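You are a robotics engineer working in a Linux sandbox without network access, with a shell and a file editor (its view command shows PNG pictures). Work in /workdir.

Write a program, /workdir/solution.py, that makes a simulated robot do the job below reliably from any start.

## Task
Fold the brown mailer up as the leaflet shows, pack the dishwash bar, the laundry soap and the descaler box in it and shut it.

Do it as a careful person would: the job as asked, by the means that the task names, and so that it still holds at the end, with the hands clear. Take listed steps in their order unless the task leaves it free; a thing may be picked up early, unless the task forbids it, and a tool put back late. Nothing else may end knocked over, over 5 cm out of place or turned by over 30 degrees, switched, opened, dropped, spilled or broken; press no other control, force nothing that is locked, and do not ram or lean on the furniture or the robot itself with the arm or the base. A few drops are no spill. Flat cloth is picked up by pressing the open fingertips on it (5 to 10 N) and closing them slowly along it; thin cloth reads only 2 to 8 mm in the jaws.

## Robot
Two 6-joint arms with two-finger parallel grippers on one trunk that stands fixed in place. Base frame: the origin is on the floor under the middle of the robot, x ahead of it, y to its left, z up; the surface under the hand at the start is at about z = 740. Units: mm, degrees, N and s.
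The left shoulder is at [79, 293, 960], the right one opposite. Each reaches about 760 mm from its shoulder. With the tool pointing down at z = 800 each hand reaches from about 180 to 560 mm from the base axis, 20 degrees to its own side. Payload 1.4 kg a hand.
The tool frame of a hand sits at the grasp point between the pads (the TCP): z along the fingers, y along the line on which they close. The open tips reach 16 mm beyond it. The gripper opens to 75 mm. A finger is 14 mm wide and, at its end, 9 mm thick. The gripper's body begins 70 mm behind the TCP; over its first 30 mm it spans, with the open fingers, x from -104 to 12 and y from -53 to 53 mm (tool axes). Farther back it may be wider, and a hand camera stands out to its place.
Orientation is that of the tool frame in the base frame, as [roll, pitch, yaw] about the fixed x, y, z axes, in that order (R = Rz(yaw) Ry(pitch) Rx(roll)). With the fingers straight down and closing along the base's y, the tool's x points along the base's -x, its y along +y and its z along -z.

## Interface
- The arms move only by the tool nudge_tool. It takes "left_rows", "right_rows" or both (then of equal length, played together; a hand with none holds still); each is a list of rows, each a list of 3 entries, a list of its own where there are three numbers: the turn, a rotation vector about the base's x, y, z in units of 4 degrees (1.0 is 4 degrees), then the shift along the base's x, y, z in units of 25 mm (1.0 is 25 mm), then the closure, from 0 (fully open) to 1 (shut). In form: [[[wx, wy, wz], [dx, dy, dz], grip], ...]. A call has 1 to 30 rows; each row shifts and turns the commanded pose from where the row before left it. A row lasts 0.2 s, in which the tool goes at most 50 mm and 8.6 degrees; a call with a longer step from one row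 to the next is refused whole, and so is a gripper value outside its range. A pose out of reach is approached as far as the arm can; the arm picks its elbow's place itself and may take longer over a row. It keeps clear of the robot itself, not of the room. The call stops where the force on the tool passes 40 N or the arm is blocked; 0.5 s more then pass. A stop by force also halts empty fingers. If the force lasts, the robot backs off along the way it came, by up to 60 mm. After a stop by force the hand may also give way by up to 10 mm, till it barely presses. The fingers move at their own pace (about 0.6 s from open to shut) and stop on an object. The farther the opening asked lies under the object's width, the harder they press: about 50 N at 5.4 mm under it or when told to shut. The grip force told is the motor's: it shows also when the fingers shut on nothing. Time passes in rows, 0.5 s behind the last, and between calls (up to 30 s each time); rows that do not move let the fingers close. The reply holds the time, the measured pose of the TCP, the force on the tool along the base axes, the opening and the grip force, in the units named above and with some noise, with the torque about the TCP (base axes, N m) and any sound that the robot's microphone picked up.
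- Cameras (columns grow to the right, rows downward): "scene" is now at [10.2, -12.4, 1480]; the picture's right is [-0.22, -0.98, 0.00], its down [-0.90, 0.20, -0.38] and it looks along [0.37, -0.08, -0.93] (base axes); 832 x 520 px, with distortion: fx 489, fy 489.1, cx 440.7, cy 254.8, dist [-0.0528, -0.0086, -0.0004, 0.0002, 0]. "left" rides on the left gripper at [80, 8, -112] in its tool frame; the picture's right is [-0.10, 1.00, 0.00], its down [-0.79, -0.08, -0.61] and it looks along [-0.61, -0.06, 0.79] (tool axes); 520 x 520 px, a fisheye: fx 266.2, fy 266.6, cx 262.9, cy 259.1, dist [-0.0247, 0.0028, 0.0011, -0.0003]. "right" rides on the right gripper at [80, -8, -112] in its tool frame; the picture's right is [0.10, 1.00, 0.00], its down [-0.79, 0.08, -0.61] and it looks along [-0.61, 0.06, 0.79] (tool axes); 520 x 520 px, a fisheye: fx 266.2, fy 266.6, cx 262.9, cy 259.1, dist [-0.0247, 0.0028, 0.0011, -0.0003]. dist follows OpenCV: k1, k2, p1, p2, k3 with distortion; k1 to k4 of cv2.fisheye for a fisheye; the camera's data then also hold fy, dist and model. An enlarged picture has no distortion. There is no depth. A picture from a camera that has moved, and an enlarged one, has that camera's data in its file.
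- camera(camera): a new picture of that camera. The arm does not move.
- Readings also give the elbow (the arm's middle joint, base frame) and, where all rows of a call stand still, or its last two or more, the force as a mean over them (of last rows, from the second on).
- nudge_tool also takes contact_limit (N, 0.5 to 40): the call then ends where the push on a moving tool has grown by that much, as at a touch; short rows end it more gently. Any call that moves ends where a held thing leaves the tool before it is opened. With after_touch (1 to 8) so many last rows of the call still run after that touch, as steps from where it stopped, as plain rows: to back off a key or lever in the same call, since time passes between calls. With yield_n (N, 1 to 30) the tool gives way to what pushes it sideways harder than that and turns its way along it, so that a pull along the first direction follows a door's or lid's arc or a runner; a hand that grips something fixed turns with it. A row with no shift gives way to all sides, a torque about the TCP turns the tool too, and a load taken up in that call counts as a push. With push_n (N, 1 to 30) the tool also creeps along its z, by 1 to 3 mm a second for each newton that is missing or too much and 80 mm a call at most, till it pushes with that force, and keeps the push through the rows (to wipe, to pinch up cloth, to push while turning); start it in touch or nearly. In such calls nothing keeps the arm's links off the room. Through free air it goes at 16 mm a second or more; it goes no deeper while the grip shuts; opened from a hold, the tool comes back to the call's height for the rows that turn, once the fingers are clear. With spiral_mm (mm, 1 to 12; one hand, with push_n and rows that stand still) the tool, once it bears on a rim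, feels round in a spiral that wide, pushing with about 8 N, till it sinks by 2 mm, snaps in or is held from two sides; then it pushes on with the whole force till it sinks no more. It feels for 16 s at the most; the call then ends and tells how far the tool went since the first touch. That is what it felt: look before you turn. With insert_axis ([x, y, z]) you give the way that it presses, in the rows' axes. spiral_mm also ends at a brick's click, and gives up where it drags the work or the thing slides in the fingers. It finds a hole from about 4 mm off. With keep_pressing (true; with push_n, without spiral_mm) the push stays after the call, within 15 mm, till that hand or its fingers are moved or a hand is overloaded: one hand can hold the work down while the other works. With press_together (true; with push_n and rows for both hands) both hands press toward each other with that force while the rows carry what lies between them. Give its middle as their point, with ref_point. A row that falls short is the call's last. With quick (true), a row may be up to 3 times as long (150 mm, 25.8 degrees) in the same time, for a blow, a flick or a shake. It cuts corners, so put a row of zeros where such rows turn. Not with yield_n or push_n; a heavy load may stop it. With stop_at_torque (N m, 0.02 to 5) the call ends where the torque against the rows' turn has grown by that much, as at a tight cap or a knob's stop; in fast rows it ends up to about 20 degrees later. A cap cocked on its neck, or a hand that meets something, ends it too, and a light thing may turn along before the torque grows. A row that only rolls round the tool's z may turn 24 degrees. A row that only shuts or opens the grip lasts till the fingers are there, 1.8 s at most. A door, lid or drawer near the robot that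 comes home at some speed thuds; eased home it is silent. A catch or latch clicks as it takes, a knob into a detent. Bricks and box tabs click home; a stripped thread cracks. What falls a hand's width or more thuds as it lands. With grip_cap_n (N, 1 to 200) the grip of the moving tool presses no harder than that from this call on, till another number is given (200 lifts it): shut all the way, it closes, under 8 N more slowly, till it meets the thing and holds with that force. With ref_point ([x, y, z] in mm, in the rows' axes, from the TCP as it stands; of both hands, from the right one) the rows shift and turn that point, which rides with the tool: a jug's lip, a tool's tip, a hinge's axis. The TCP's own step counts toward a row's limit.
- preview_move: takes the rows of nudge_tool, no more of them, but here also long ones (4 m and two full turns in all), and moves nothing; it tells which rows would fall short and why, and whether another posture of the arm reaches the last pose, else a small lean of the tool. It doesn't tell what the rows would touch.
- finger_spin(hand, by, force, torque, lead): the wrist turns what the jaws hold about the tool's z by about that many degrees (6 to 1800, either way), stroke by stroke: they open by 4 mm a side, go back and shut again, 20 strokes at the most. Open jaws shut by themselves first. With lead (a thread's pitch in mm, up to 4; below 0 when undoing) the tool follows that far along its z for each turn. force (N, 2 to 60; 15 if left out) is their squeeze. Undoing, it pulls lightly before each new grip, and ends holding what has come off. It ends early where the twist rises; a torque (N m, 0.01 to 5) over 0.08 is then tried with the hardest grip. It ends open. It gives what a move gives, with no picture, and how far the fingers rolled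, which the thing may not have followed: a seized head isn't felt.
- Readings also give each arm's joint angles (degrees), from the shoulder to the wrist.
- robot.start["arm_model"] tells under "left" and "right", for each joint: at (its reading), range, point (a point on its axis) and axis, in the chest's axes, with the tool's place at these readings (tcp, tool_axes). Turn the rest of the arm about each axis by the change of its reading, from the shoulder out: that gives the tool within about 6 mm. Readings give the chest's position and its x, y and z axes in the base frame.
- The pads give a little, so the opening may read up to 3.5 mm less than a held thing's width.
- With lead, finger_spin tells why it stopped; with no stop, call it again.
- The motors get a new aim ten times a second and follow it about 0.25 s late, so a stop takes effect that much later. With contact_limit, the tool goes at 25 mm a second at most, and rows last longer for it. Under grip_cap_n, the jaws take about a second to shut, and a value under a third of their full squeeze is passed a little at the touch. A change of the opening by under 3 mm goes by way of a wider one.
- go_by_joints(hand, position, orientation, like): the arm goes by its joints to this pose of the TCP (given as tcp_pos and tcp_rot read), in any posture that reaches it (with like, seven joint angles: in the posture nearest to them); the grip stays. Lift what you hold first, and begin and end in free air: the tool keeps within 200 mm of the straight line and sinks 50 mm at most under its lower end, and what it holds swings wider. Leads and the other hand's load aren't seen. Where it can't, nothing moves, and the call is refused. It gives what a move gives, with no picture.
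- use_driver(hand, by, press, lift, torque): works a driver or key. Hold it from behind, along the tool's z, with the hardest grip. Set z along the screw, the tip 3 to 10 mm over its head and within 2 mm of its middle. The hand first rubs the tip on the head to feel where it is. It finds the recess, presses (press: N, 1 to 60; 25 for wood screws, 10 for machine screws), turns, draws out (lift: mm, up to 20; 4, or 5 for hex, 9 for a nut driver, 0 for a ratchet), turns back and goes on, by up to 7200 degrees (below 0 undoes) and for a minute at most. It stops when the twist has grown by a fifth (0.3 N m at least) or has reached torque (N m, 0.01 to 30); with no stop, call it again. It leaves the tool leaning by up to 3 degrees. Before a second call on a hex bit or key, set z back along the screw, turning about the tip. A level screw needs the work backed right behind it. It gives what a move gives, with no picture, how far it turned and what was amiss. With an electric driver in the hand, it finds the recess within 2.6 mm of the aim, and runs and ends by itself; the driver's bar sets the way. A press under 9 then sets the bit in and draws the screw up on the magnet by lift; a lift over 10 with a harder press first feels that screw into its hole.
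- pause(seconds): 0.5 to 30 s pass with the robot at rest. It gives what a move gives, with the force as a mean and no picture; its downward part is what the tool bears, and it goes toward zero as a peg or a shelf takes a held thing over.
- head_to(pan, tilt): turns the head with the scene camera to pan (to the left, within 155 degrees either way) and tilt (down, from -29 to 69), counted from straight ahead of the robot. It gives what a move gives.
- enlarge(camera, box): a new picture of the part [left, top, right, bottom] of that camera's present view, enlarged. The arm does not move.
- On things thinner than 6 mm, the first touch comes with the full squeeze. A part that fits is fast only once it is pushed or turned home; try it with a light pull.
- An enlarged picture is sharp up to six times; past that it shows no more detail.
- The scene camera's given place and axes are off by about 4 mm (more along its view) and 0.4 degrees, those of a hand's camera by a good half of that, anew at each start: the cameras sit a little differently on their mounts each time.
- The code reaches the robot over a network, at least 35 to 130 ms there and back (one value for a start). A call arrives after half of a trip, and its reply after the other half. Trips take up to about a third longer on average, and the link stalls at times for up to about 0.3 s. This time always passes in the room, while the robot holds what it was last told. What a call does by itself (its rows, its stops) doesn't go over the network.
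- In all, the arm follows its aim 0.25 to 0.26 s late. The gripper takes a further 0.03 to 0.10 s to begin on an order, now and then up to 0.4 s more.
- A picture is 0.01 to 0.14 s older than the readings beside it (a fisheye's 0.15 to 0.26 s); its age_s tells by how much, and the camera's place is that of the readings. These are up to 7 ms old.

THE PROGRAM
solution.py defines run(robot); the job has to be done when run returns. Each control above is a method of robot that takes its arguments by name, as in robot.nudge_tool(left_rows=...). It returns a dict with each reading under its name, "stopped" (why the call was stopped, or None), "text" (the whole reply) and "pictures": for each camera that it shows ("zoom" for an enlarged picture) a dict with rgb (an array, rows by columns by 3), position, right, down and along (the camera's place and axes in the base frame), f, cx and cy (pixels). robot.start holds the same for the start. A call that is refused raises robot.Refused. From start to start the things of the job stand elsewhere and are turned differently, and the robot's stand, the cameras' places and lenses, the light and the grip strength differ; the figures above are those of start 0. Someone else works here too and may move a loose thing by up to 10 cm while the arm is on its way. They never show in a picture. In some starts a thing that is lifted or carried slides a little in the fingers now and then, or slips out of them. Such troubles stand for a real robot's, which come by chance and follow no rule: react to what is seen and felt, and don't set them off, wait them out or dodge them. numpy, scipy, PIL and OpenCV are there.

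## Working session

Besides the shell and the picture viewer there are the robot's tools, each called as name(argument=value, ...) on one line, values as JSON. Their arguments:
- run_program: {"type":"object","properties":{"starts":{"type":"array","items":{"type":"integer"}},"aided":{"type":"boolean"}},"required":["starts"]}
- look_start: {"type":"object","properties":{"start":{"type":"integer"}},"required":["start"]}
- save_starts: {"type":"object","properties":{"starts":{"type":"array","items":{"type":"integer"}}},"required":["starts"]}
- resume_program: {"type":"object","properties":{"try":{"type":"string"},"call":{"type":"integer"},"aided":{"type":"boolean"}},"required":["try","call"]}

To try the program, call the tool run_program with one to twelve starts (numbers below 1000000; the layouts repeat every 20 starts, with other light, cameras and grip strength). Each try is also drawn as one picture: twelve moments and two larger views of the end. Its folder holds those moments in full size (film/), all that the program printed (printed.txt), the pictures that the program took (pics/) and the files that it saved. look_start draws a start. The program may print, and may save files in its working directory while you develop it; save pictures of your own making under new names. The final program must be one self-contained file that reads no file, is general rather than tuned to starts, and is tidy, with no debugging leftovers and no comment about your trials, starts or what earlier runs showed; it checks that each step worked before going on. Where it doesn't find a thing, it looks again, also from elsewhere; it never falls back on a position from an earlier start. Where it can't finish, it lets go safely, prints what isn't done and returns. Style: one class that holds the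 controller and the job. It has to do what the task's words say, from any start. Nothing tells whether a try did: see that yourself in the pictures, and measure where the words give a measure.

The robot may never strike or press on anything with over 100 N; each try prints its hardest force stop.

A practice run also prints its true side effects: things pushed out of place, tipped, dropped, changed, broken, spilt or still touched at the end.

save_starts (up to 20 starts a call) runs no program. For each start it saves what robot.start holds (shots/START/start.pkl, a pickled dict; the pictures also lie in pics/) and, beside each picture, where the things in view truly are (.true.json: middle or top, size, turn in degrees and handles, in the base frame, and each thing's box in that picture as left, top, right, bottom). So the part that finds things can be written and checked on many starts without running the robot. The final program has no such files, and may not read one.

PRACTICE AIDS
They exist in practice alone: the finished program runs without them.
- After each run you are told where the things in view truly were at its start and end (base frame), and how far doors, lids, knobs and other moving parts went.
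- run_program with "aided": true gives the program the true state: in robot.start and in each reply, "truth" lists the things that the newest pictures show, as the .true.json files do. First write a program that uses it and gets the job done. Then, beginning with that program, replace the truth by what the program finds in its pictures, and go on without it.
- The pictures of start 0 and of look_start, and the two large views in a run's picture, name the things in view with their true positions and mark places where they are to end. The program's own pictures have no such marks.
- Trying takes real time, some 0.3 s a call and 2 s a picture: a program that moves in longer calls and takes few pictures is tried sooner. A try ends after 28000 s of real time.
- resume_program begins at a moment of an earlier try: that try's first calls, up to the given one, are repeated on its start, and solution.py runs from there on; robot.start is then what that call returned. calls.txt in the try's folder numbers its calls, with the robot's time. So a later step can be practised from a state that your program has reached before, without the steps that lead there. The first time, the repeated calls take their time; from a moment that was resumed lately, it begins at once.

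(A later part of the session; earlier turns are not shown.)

```bash
cd /workdir && ls && cat src/a_geom.py
```

```text
build.py
cal.py
cal2.py
dev
kin.py
lg.py
mont.py
pics
runs
shots
show.sh
solution.py
src
start0
t_find.py
tipcal.py
tmp
tools.py
vis.py
"""Folds a roll-end mailer, packs three products in it and shuts it.

Lengths are in mm and angles in degrees. The mailer's frame has its origin on the table under
the middle of the floor panel, x to the right, y toward the lid and z up.
"""
from collections import namedtuple

import cv2
import numpy as np
from scipy.ndimage import map_coordinates
from scipy.spatial.transform import Rotation

HANDS = ("left", "right")
SIDE = {"left": -1, "right": 1}
OTHER = {"left": "right", "right": "left"}
TABLE_Z = 740.0
TIP = np.array([0.0, 0.0, 16.0])             # end of the fingers in the tool frame
TIP_CORNER = np.array([6.5, 0.0, 14.0])      # the corner of it that the hand's camera sees
JOINTS = [0, 1, 3, 4, 5, 6]                  # the entries of a joint reading that move
STIFFNESS = np.array([340, 400, 400, 14, 14, 13.0])   # of the joints, N m / rad
UP = np.array([0.0, 0.0, 1.0])

# A point on a hand's way. Without a grip the fingers keep theirs; the force is what the tips exert.
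Way = namedtuple("Way", "tips axes grip force", defaults=(None, None))


def turn(axis, degrees):
    """Rotation matrix about an axis."""
    x, y, z = np.asarray(axis, float) / np.linalg.norm(axis)
    k = np.array([[0, -z, y], [z, 0, -x], [-y, x, 0]])
    a = np.radians(degrees)
    return np.eye(3) + np.sin(a) * k + (1 - np.cos(a)) * k @ k


def turn_vector(matrix):
    """Rotation vector of a matrix, in degrees."""
    return Rotation.from_matrix(matrix).as_rotvec(degrees=True)


def turn_by(vector):
    return Rotation.from_rotvec(vector, degrees=True).as_matrix()


def heading(degrees):
    a = np.radians(degrees)
    return np.array([np.cos(a), np.sin(a), 0.0])


def attitude(spin=0.0, lean=0.0, toward=90.0):
    """Tool axes: fingers down, the camera toward -y turned by spin, the tips leading by lean."""
    return (turn(heading(toward - 90), lean) @ turn(UP, spin + 90) @ np.diag([-1.0, 1, -1]))


def pad_way(point, axes, facing, opening, force=None):
    """The Way that puts the tip of the pad that faces a direction at a point."""
    across = axes[:, 1] * np.sign(axes[:, 1] @ facing)
    return Way(point + across * opening / 2, axes, 1 - opening / 75, force)


def swing(out, up, degrees):
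    """The direction of a flap that is folded so far from out toward up, and that of its motion."""
    cos, sin, _ = heading(degrees)
    return cos * out + sin * up, cos * up - sin * out


def blank_panels():
    """The die cut: name -> (parent, point on the crease, outward direction, outline)."""
    corner = [(70 + 22 * np.cos(a), 292.5 + 22 * np.sin(a)) for a in np.linspace(0, np.pi / 2, 5)]
    panels = {
        "floor": (None, None, None, [(-108.2, -66.5), (108.2, -66.5), (108.2, 66.5), (-108.2, 66.5)]),
        "front": ("floor", (0, -66.5), (0, -1),
                  [(-105, -66.5), (-105, -128.8), (-11, -128.8), (-7.8, -121), (0, -117.8),
                   (7.8, -121), (11, -128.8), (105, -128.8), (105, -66.5)]),
        "back": ("floor", (0, 66.5), (0, 1), [(-105, 66.5), (105, 66.5), (105, 129.5), (-105, 129.5)]),
        "lid": ("back", (0, 129.5), (0, 1), [(-97, 129.5), (97, 129.5), (97, 258.5), (-97, 258.5)]),
        "tuck": ("lid", (0, 258.5), (0, 1),
                 [(92, 258.5)] + corner + [(-x, y) for x, y in corner[::-1]] + [(-92, 258.5)]),
    }
    ear = [(105, 69.5), (163, 69.5), (167, 73), (167, 110.5), (142, 123.5), (105, 127)]
    wing = [(97, 250), (150, 232), (150, 185), (141, 169), (132, 156), (123, 145), (115, 138),
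            (107, 133.5), (97, 131)]
    inner = [(177.8, 63.5), (238.5, 60.5), (238.5, 48), (241.5, 47), (241.5, 22), (238.5, 21)]
    for hand, s in SIDE.items():
        for name, parent, crease, outline in (
                ("back ear", "back", 105, ear),
                ("front ear", "front", 105, [(x, -y) for x, y in ear]),
                ("wing", "lid", 97, wing),
                ("outer", "floor", 108.2, [(108.2, -67.5), (171.3, -67.5), (171.3, 67.5), (108.2, 67.5)]),
                ("top", f"{hand} outer", 171.3, [(171.3, -63.5), (177.8, -63.5), (177.8, 63.5), (171.3, 63.5)]),
                ("inner", f"{hand} top", 177.8, inner + [(x, -y) for x, y in inner[::-1]])):
            panels[f"{hand} {name}"] = (parent, (s * crease, 0), (s, 0), [(s * x, y) for x, y in outline])
    return panels


def rim_of(outline, step=5.0):
    """An outline as a fine polygon, with sample points on it and their anticlockwise tangents."""
    a = np.c_[np.array(outline, float), np.zeros(len(outline))]
    b = np.roll(a, -1, 0)
    sense = np.sign(np.cross(a, b)[:, 2].sum())
    polygon, points, tangents = [], [], []
    for p, q in zip(a, b):
        length = np.linalg.norm(q - p)
        n = max(1, round(length / step))
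        polygon += [p + (q - p) * k / n for k in range(n)]
        if length > 7:
            points += [p + (q - p) * (k + 0.5) / n for k in range(n)]
            tangents += [sense * (q - p) / length] * n
    return np.array(polygon), np.array(points).reshape(-1, 3), np.array(tangents).reshape(-1, 3)


PANELS = blank_panels()
RIMS = {name: rim_of(panel[3]) for name, panel in PANELS.items()}


def panel_frames(angles):
    """For each panel, the turn and shift from the flat die cut into the mailer's frame."""
    frames = {"floor": (np.eye(3), 1.5 * UP)}
    for name, (parent, crease, out, _) in list(PANELS.items())[1:]:
        fold = turn([out[1], -out[0], 0], angles.get(name, 0.0))
        crease = np.array([*crease, 0.0])
        axes, origin = frames[parent]
        frames[name] = (axes @ fold, origin + axes @ (crease - fold @ crease))
    return frames


def hinge(name, at, angles):
    """A point on a panel's crease, that far along it, the panel's direction when flat, and its inside."""
    parent, crease, out, _ = PANELS[name]
    axes, origin = panel_frames(angles)[parent]
    return axes @ (np.array([*crease, 0.0]) + at * np.abs([out[1], out[0], 0])) + origin, axes @ [*out, 0], axes[:, 2]


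def hangs_on(name, ancestor):
    return name is not None and (name == ancestor or hangs_on(PANELS[name][0], ancestor))


def project(view, points):
    """Pixels of points that are given in the base frame."""
    x, y, z = np.moveaxis((np.asarray(points) - view["position"]) @ view["axes"], -1, 0)
    k = view.get("dist")
    if view.get("model") == "fisheye":
        r = np.hypot(x, y) + 1e-9
        a = np.arctan2(r, z)
        scale = a * (1 + k[0] * a**2 + k[1] * a**4 + k[2] * a**6 + k[3] * a**8) / r
        x, y = x * scale, y * scale
    else:
        x, y = x / z, y / z
        if k is not None:
            r2 = np.minimum(x * x + y * y, 2.0)
            scale = 1 + k[0] * r2 + k[1] * r2**2 + k[4] * r2**3
            x, y = (x * scale + 2 * k[2] * x * y + k[3] * (r2 + 2 * x * x),
                    y * scale + k[2] * (r2 + 2 * y * y) + 2 * k[3] * x * y)
    return np.stack([view["cx"] + view["f"] * x, view["cy"] + view.get("fy", view["f"]) * y], -1)


def rays(view, pixels):
    """Unit directions in the base frame through these pixels."""
    pixels = np.asarray(pixels, float).reshape(-1, 1, 2)
    matrix = np.array([[view["f"], 0, view["cx"]], [0, view.get("fy", view["f"]), view["cy"]], [0, 0, 1]])
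    undistort = cv2.fisheye.undistortPoints if view.get("model") == "fisheye" else cv2.undistortPoints
    xy = undistort(pixels, matrix, np.array(view.get("dist", np.zeros(5)), float))[:, 0]
    d = np.c_[xy, np.ones(len(xy))] @ view["axes"].T
    return d / np.linalg.norm(d, axis=1)[:, None]


def sample(image, pixels):
    return map_coordinates(image, [pixels[..., 1], pixels[..., 0]], order=1, mode="nearest")


def as_view(picture):
    """A picture with its camera's axes as a matrix, its brightness and its brownness."""
    view = {k: v for k, v in picture.items() if v is not None}
    view["position"] = np.array(picture["position"], float)
    view["axes"] = Rotation.from_matrix(
        np.array([picture["right"], picture["down"], picture["along"]], float).T).as_matrix()
    smooth = cv2.GaussianBlur(np.asarray(picture["rgb"], np.float32), (0, 0), 0.7) + 4
    view["light"] = smooth.mean(2)
    view["brown"] = np.log(smooth[..., 0] / smooth[..., 2])
    view["red"] = np.log(smooth[..., 0] / smooth[..., 1])
    return view


def silhouette(view, pose, angles):
    """Points on the mailer's outline as this view would show it.

    Gives their places in the base frame, their outward normals in the picture and their panels.
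    """
    mask = np.zeros(view["light"].shape, np.uint8)
    points, tangents, normals, names = [], [], [], []
    for name, (axes, origin) in panel_frames(angles).items():
        axes, origin = pose[0] @ axes, pose[0] @ origin + pose[1]
        polygon, rim, along = RIMS[name]
        pixels = np.clip(project(view, polygon @ axes.T + origin), -3000, 3000)
        cv2.fillPoly(mask, [np.round(pixels * 8).astype(np.int32)], 1, shift=3)
        points.append(rim @ axes.T + origin)
        tangents.append(along @ axes.T)
        normals.append(np.tile(axes[:, 2], (len(rim), 1)))
        names += [name] * len(rim)
    points, tangents, normals = map(np.vstack, (points, tangents, normals))
    pixels = project(view, points)
    along = project(view, points + tangents) - pixels
    out = np.c_[along[:, 1], -along[:, 0]] / (np.linalg.norm(along, axis=1)[:, None] + 1e-9)

    def sense(direction):
        return np.sign(((project(view, points + direction) - pixels) * out).sum(1))[:, None]

    out = out * sense(np.cross(tangents, normals))
    points = points + 1.5 * normals * sense(normals)
    pixels = project(view, points)
    size = np.array(mask.shape[::-1])
    free = ((pixels > 8) & (pixels < size - 9)).all(1) & (np.linalg.norm(along, axis=1) > 0.2)
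    for distance in (3, 6):
        u, v = np.clip(np.round(pixels + out * distance).astype(int), 0, size - 1).T
        free &= mask[v, u] == 0
    return points[free], out[free], np.array(names)[free]


def card_edges(view, pixels, normals, reach):
    """How far along each normal the card ends, and whether it does so within reach."""
    steps = np.arange(-reach - 4, reach + 4.1, 0.5)
    line = pixels[:, None] + normals[:, None] * steps[None, :, None]
    brown, light = sample(view["brown"], line), sample(view["light"], line)
    total = np.c_[np.zeros(len(line)), np.cumsum(brown, 1)]
    at = np.arange(8, len(steps) - 8)
    drop = (total[:, at] - total[:, at - 6] - total[:, at + 7] + total[:, at + 1]) / 6
    dim = np.minimum(light[:, at - 6], light[:, at + 6])
    bright = np.maximum(light[:, at - 6], light[:, at + 6])
    drop = np.where((dim > 0.4 * bright) & (dim > 28) & (drop < 0.8), drop, 0)
    best = (np.minimum(drop, 0.5) * (1 - 0.3 * np.abs(steps[at]) / reach)).argmax(1)
    row, column = np.arange(len(line))[:, None], at[best][:, None]
    inside = brown[row, column - np.arange(5, 8)].mean(1, keepdims=True)
    outside = brown[row, column + np.arange(5, 8)].mean(1, keepdims=True)
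    share = np.clip((brown[row, column + np.arange(-4, 5)] - outside) / np.maximum(inside - outside, 0.05), 0, 1)
    return steps[at[best]] + (share.sum(1) - 4.5) / 2, drop[row[:, 0], best] > 0.13


def fit_outline(view, pose, angles, pivot, spread, loose, reaches):
    """Fits the mailer's outline to a view.

    The unknowns are a shift and a turn about the pivot, with the prior covariance spread, and
    the creases in loose (name -> standard deviation).
    """
    prior = np.diag(np.r_[np.zeros(6), [1 / s**2 for s in loose.values()]])
    prior[:6, :6] = np.linalg.inv(spread)
    x = np.zeros(len(prior))
    fit = {"found": 0, "share": 0.0}
    for reach in reaches:
        rotation = turn_by(x[3:6])
        now = (rotation @ pose[0], rotation @ (pose[1] - pivot) + pivot + x[:3])
        bent = {**angles, **{name: angles.get(name, 0) + a for name, a in zip(loose, x[6:])}}
        points, normals, names = silhouette(view, now, bent)
        pixels = project(view, points)
        lit = np.minimum(sample(view["light"], pixels + 3 * normals), sample(view["light"], pixels - 3 * normals))
        lit = lit > 0.45 * np.percentile(view["light"], 80)
        if lit.sum() < 12:
            return {"found": 0, "share": 0.0}
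        offset, seen = card_edges(view, pixels, normals, reach)
        slope = np.stack([((project(view, points + 0.1 * e) - pixels) * normals).sum(1) * 10 for e in np.eye(3)], 1)
        columns = [slope, np.radians(np.cross(points - pivot - x[:3], slope))]
        frames = panel_frames(bent)
        for name in loose:
            _, crease, out, _ = PANELS[name]
            axes, origin = now[0] @ frames[name][0], now[0] @ frames[name][1] + now[1]
            sweep = np.cross(axes @ [out[1], -out[0], 0], points - origin - axes @ [*crease, 0])
            moved = np.isin(names, [n for n in PANELS if hangs_on(n, name)])
            columns.append(np.radians((sweep * slope).sum(1) * moved)[:, None])
        jacobian, step = np.hstack(columns), np.zeros(len(x))
        for k in range(1, 7):
            miss = jacobian @ step - offset
            weight = 0.25 * seen / (1 + (miss / max(0.8, reach * 0.62**k))**2)**2
            information = jacobian.T @ (jacobian * weight[:, None]) + prior
            step -= np.linalg.solve(information, jacobian.T @ (weight * miss) + prior @ (x + step))
        x += step
        good = seen & (np.abs(jacobian @ step - offset) < 1.5)
        fit = {"pose": now, "angles": bent, "change": x[:6], "spread": np.linalg.inv(information)[:6, :6],
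               "found": int(good.sum()), "share": (good & lit).sum() / lit.sum(),
               "names": names, "good": good, "lit": lit, "pixels": pixels + normals * offset[:, None]}
    return fit


def search_outline(view, pose, angles, span, twist):
    """The place on the table, within span and twist of a pose, that suits a view best."""
    points, normals, _ = silhouette(view, pose, angles)
    rim = (points - pose[1]) @ pose[0]
    ahead = rays(view, project(view, points) + 8 * normals) - rays(view, project(view, points))
    ahead = ahead / np.linalg.norm(ahead, axis=1)[:, None] @ pose[0]
    keep = slice(None, None, max(1, len(rim) // 120))
    rim, ahead = rim[keep], ahead[keep]
    usable = (view["light"] > 0.3 * np.percentile(view["light"], 80)) & (view["brown"] > 0) & (view["red"] < 0.6)
    brown = cv2.GaussianBlur(np.clip(view["brown"], 0, 1.2), (0, 0), 1.5)
    size = np.array(brown.shape[::-1])

    def at(image, places):
        u, v = np.moveaxis(np.clip(np.round(project(view, places)).astype(int), 0, size - 1), -1, 0)
        return image[v, u]

    best = pose
    for step, margin in ((16, 14), (5, 6)):
        grid = np.arange(-span, span + 1, step)
        shifts = np.array([(x, y, 0) for x in grid for y in grid])[:, None] + best[1]
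        trials = []
        for angle in np.arange(-twist, twist + 0.1, step / 4):
            axes = turn(UP, angle) @ best[0]
            inside, outside = (shifts + (rim + s * margin * ahead) @ axes.T for s in (-1, 1))
            drop = np.clip(at(brown, inside) - at(brown, outside), -0.25, 0.25)
            score = (drop * (at(usable, inside) & at(usable, outside))).mean(1)
            trials.append((score.max(), axes, shifts[score.argmax(), 0]))
        best = max(trials, key=lambda trial: trial[0])[1:]
        span, twist = 15, 5
    return best


def fingertip_pixel(view, place, direction):
    """The pixel of the dark fingertip that is expected at a place, or None."""
    centre = project(view, place)
    along = project(view, place + direction) - centre
    along /= np.linalg.norm(along)
    across = np.array([-along[1], along[0]])
    scale = view["f"] / np.linalg.norm(place - view["position"])
    steps = np.arange(-10, 10, 0.1) * scale
    patch = sample(np.asarray(view["rgb"], np.float32).max(2),
                   centre + steps[:, None, None] * along + steps[None, :, None] * across)
    dark, bright = np.percentile(patch[:15], 8), np.median(patch[-40:])
    count, labels = cv2.connectedComponents((patch < (dark + bright) / 2).astype(np.uint8))
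    if count < 2 or bright < 1.8 * dark or not labels[0].any():
        return None
    finger = labels == np.bincount(labels[0][labels[0] > 0]).argmax()
    end = np.flatnonzero(finger.sum(1) >= 6).max()
    columns = np.nonzero(finger[max(end - 10, 0):end + 1])[1]
    if end > len(steps) - 10 or np.ptp(columns) > 45:
        return None
    return centre + steps[end] * along + steps[columns].mean() * across
```

```bash
cd /workdir && cat src/b_ctrl.py
```

```text
class MailerPacker:
    """Controller and job.

    One Kalman filter holds the joint offsets of both arms, the scene camera's error and the
    mailer's place. Each hand works in the mailer's frame as its own camera saw that last.
    """

    SLOT = {"left": slice(0, 6), "right": slice(6, 12), "scene": slice(12, 18), "mailer": slice(18, 21)}

    def __init__(self, robot):
        self.robot = robot
        self.reading = robot.start
        self.chest = np.array(robot.start["chest position"], float)
        self.state = np.zeros(21)
        self.covariance = np.diag(np.array([2.0] * 12 + [4, 4, 6, 0.4, 0.4, 0.4] + [50, 50, 20])**2)
        self.angles = {}
        self.aim = {hand: self.read_pose(hand) for hand in HANDS}
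        self.grip = {hand: 0.0 for hand in HANDS}
        self.frame, self.mount, self.pins = {}, {}, {}
        self.tip_shift = {hand: np.zeros(3) for hand in HANDS}
        for hand in HANDS:
            view, (axes, place) = as_view(robot.start["pictures"][hand]), self.aim[hand]
            self.mount[hand] = (axes.T @ view["axes"], axes.T @ (view["position"] - place))

    # Kinematics. A pose is (axes, place); "read" poses are the motors', the others are true.

    def read_pose(self, hand):
        return (Rotation.from_euler("xyz", self.reading[f"{hand}_tcp_rot"], degrees=True).as_matrix(),
                np.array(self.reading[f"{hand}_tcp_pos"], float))

    def forward(self, hand, joints):
        """The tool's pose at these joint angles, and the Jacobian of its tips (per degree)."""
        model = self.robot.start["arm_model"][hand]
        axes, shift, points, directions = np.eye(3), self.chest, [], []
        for index, angle in zip(JOINTS, joints):
            point, axis = np.array(model["point"][index]), model["axis"][index]
            points.append(axes @ point + shift)
            directions.append(axes @ axis)
            rotation = turn(axis, angle - model["at"][index])
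            axes, shift = axes @ rotation, shift + axes @ (point - rotation @ point)
        pose = (axes @ np.array(model["tool_axes"]).T, axes @ model["tcp"] + shift)
        lever = pose[1] + pose[0] @ TIP - np.array(points)
        return pose, np.vstack([np.radians(np.cross(directions, lever)).T, np.array(directions).T])

    def inverse(self, hand, pose, margin=0.0):
        """Joint angles for a pose, kept that far inside their ranges, and how far they miss it."""
        low, high = np.array(self.robot.start["arm_model"][hand]["range"], float)[JOINTS].T
        joints = np.array(self.reading[f"{hand}_joint angles"], float)[JOINTS]
        weight = np.array([1, 1, 1, 3.5, 3.5, 3.5])
        for _ in range(40):
            (axes, place), jacobian = self.forward(hand, joints)
            miss = weight * np.r_[pose[1] + pose[0] @ TIP - place - axes @ TIP, turn_vector(pose[0] @ axes.T)]
            if np.linalg.norm(miss) < 0.03:
                break
            jacobian = jacobian * weight[:, None]
            step = np.linalg.solve(jacobian.T @ jacobian + 0.01 * np.eye(6), jacobian.T @ miss)
            joints = np.clip(joints + step * min(1, 20 / np.abs(step).max()), low + margin, high - margin)
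        return joints, np.linalg.norm(miss)

    def offset_pose(self, hand, pose, sense, force=None):
        """A read pose made true (sense 1), or the aim for a true pose and a force on the tips (-1)."""
        joints, _ = self.inverse(hand, pose)
        (axes, place), jacobian = self.forward(hand, joints)
        joints = joints + sense * self.state[self.SLOT[hand]]
        if force is not None:
            joints += np.degrees(np.degrees(jacobian[:3].T @ force) / 1000 / STIFFNESS)
        (new_axes, new_place), _ = self.forward(hand, joints)
        return Rotation.from_matrix(new_axes @ axes.T @ pose[0]).as_matrix(), pose[1] + new_place - place

    def mailer_pose(self):
        x, y, yaw = self.state[self.SLOT["mailer"]]
        return turn(UP, yaw), np.array([x, y, TABLE_Z])

    def to_base(self, hand, tips, axes):
        """The tool's pose in the base frame for its tips' place and axes in the mailer's frame."""
        frame_axes, origin = self.frame.get(hand) or self.mailer_pose()
        return frame_axes @ axes, frame_axes @ (np.asarray(tips, float) - axes @ TIP) + origin

    def where(self, hand):
        """The place of the fingertips and the tool's axes in the mailer's frame."""
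        frame_axes, origin = self.frame.get(hand) or self.mailer_pose()
        axes, place = self.offset_pose(hand, self.read_pose(hand), 1)
        return frame_axes.T @ (place + axes @ TIP - origin), frame_axes.T @ axes

    def reaches(self, hand, tips, axes):
        joints, miss = self.inverse(hand, self.to_base(hand, tips, axes), margin=6)
        return miss < 0.5 and joints[2] > 32

    def leaning(self, hand, places, axes):
        """These axes, leant away from the shoulder as little as it takes to reach all the places."""
        frame_axes, origin = self.frame.get(hand) or self.mailer_pose()
        shoulder = frame_axes.T @ (self.robot.start["arm_model"][hand]["point"][0] + self.chest - origin)
        outward = np.mean(places, 0) - shoulder
        for lean in range(0, 55, 5):
            leant = turn(np.cross(outward, UP), lean) @ axes
            if all(self.reaches(hand, place, leant) for place in places):
                return leant
        raise RuntimeError(f"the {hand} hand does not reach its work")

    # Motion

    def send(self, poses, step=45.0, **options):
        """Plays read poses (hand -> list of (axes, place, grip)) as rows; False if that is stopped."""
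        rows = {hand: [] for hand in poses}
        for stage in zip(*poses.values()):
            legs = {}
            for hand, (axes, place, grip) in zip(poses, stage):
                legs[hand] = (turn_vector(axes @ self.aim[hand][0].T), place - self.aim[hand][1], self.grip[hand], grip)
                self.aim[hand], self.grip[hand] = (axes, place), grip
            n = max(max(np.linalg.norm(w) / min(8.0, step / 3), np.linalg.norm(d) / step) for w, d, _, _ in legs.values())
            n = max(1, int(np.ceil(n)))
            for hand, (w, d, old, new) in legs.items():
                rows[hand] += [[(w / 4 / n).tolist(), (d / 25 / n).tolist(), float(old + (new - old) * (k + 1) / n)]
                               for k in range(n)]
        count = len(next(iter(rows.values())))
        for first in range(0, count, 30):
            self.reading = self.robot.nudge_tool(
                **{f"{hand}_rows": rows[hand][first:first + 30] for hand in rows}, **options)
            if self.reading["stopped"]:
                self.aim = {hand: self.read_pose(hand) for hand in HANDS}
                return False
            short = [hand for hand in rows if f"{hand} hand out of reach" in self.reading["text"]]
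            if short:
                self.aim.update({hand: self.read_pose(hand) for hand in short})
                return False
        return True

    def move(self, paths, step=45.0, **options):
        """Moves hands together along paths of Way points in the mailer's frame.

        A hand that pins the card keeps doing so, and leans against the other's push.
        """
        poses = {}
        for hand, path in paths.items():
            self.pins.pop(hand, None)
            poses[hand], pushes, grip = [], [], self.grip[hand]
            for way in (Way(*point) for point in path):
                grip = grip if way.grip is None else way.grip
                pushes.append(np.zeros(3) if way.force is None else self.mailer_pose()[0] @ way.force)
                poses[hand].append((*self.offset_pose(hand, self.to_base(hand, way.tips, way.axes), -1, pushes[-1]), grip))
        for hand, (pose, force) in self.pins.items():
            poses[hand] = [(*self.offset_pose(hand, pose, 0, -force * UP - push * [0.7, 0.7, 0]), self.grip[hand])
                           for push in pushes]
        return self.send(poses, step, **options)

    def go(self, hand, *path, **options):
        """Moves one hand, and gives the job up if it does not get through."""
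        if not self.move({hand: path}, **options):
            raise RuntimeError(f"the {hand} hand was stopped on its way")

    def touch_down(self, hand, place, axes, depth=3.5):
        """Lowers the tips onto the surface expected at a place; gives the height at which they rest."""
        for extra in (0, 3, 6):
            self.go(hand, (np.asarray(place) - (depth + extra) * UP, axes), step=12)
            height = self.where(hand)[0][2]
            if height > place[2] - depth - extra + 1.8:
                return height
        return place[2]

    def rise(self, hand, height):
        tips, axes = self.where(hand)
        if tips[2] < height:
            self.go(hand, ([*tips[:2], height], axes))

    # Sight

    def view_of(self, camera, picture=None):
        """A picture with its camera's true pose, a pivot, and how the filter's state moves it."""
        view = as_view(picture or self.robot.camera(camera=camera)["pictures"][camera])
        if camera == "scene":
            error = self.state[self.SLOT["scene"]]
            view["position"] = view["position"] + error[:3]
            view["axes"] = turn_by(error[3:]) @ view["axes"]
            view["pivot"], view["jacobian"] = view["position"], np.eye(6)
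            return view
        mount_axes, mount_place = self.mount[camera]
        axes = view["axes"] @ mount_axes.T
        view["read"] = (axes, view["position"] - axes @ mount_place)
        axes, place = self.offset_pose(camera, view["read"], 1)
        view["tool"] = (axes, place)
        view["axes"], view["position"] = axes @ mount_axes, place + axes @ (mount_place - self.tip_shift[camera])
        view["pivot"] = place + axes @ TIP
        view["jacobian"] = self.forward(camera, self.inverse(camera, view["read"])[0])[1]
        return view

    def enlarged(self, camera, view, points, border):
        """An enlarged view that takes in these points of the base frame."""
        pixels = project(view, points)
        size = np.array(view["light"].shape[::-1])
        middle = (pixels.min(0) + pixels.max(0)) / 2
        half = size * min(0.5, ((np.ptp(pixels, axis=0) / 2 + border) / size).max())
        middle = np.clip(middle, half, size - half)
        box = [int(v) for v in (*(middle - half), *(middle + half))]
        return self.robot.enlarge(camera=camera, box=box)["pictures"]["zoom"]

    def absorb(self, camera, view, slack, loose=None):
        """Fits the mailer to a view and updates the filter. Slack is how far it may have slid."""
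        pose = self.mailer_pose()
        covariance = self.covariance.copy()
        covariance[self.SLOT["mailer"], self.SLOT["mailer"]] += np.diag([slack, slack, slack / 3])**2
        effect = np.zeros((6, 21))
        effect[:, self.SLOT[camera]] = -view["jacobian"]
        effect[:, self.SLOT["mailer"]] = np.array(
            [[1, 0, 0, 0, 0, 0], [0, 1, 0, 0, 0, 0], [*np.radians(np.cross(UP, view["pivot"] - pose[1])), *UP]]).T
        own = [0.3] * 3 + [0.05] * 3 if camera == "scene" else [1.8] * 3 + [0.35] * 3
        spread = effect @ covariance @ effect.T + np.diag(own)**2
        loose = {**{name: 5.0 for name, angle in self.angles.items() if angle}, **(loose or {})}
        best = {"found": 0, "share": 0.0}
        for reaches in ((12, 8, 5, 3, 3, 3), (36, 26, 18, 12, 8, 5, 3, 3)):
            fit = fit_outline(view, pose, self.angles, view["pivot"], spread, loose, reaches)
            best = max(best, fit, key=lambda f: f["found"])
            if best["share"] > 0.85:
                break
        if best["found"] < 35 or best["share"] < 0.55:
            return None
        gain = covariance @ effect.T @ np.linalg.inv(spread)
        self.state = self.state + gain @ best["change"]
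        self.covariance = covariance + gain @ (best["spread"] - spread) @ gain.T
        self.angles = best["angles"]
        self.frame = {}
        if camera != "scene":
            axes, place = self.offset_pose(camera, view["read"], 1)
            rotation = axes @ view["tool"][0].T
            self.frame[camera] = (rotation @ best["pose"][0], rotation @ (best["pose"][1] - view["tool"][1]) + place)
        return best

    def survey(self, span=130, twist=40):
        """Searches the scene camera's picture for the mailer."""
        view = self.view_of("scene")
        axes, origin = search_outline(view, self.mailer_pose(), self.angles, span, twist)
        before = self.state.copy()
        self.state[self.SLOT["mailer"]] = [*origin[:2], np.degrees(np.arctan2(axes[1, 0], axes[0, 0]))]
        fit = self.absorb("scene", view, 15)
        if fit is None:
            self.state = before
        return view if fit else None

    def look(self, hand, slack=4.0, loose=None):
        """Finds the mailer with a hand's camera, if need be with the scene camera's help."""
        fit = self.absorb(hand, self.view_of(hand), slack, loose)
        if fit is None:
            self.survey()
            fit = self.absorb(hand, self.view_of(hand), 10, loose)
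        if fit is None:
            raise RuntimeError("the mailer is not seen as it should be")
        return fit

    def find_fingertips(self, hand, view):
        """Measures where the open fingertips are in the hand's camera; False if they don't show."""
        axes, place = view["tool"]
        corners = [place + axes @ (TIP_CORNER + [0, y, 0]) for y in (-38, 38)]
        close = as_view(self.enlarged(hand, view, corners, 26))
        axes, place = view["read"]
        pixels = [fingertip_pixel(close, place + axes @ (TIP_CORNER + [0, y, 0]), axes[:, 2]) for y in (-38, 38)]
        if any(pixel is None for pixel in pixels):
            return False
        a, b = rays(close, pixels) @ axes
        middle = (a + b) / np.linalg.norm(a + b)
        shift = self.mount[hand][1] + middle * 38 / np.tan(np.arccos(a @ b) / 2) - TIP_CORNER
        if np.linalg.norm(shift) > 12:
            return False
        self.tip_shift[hand] = shift
        return True
```

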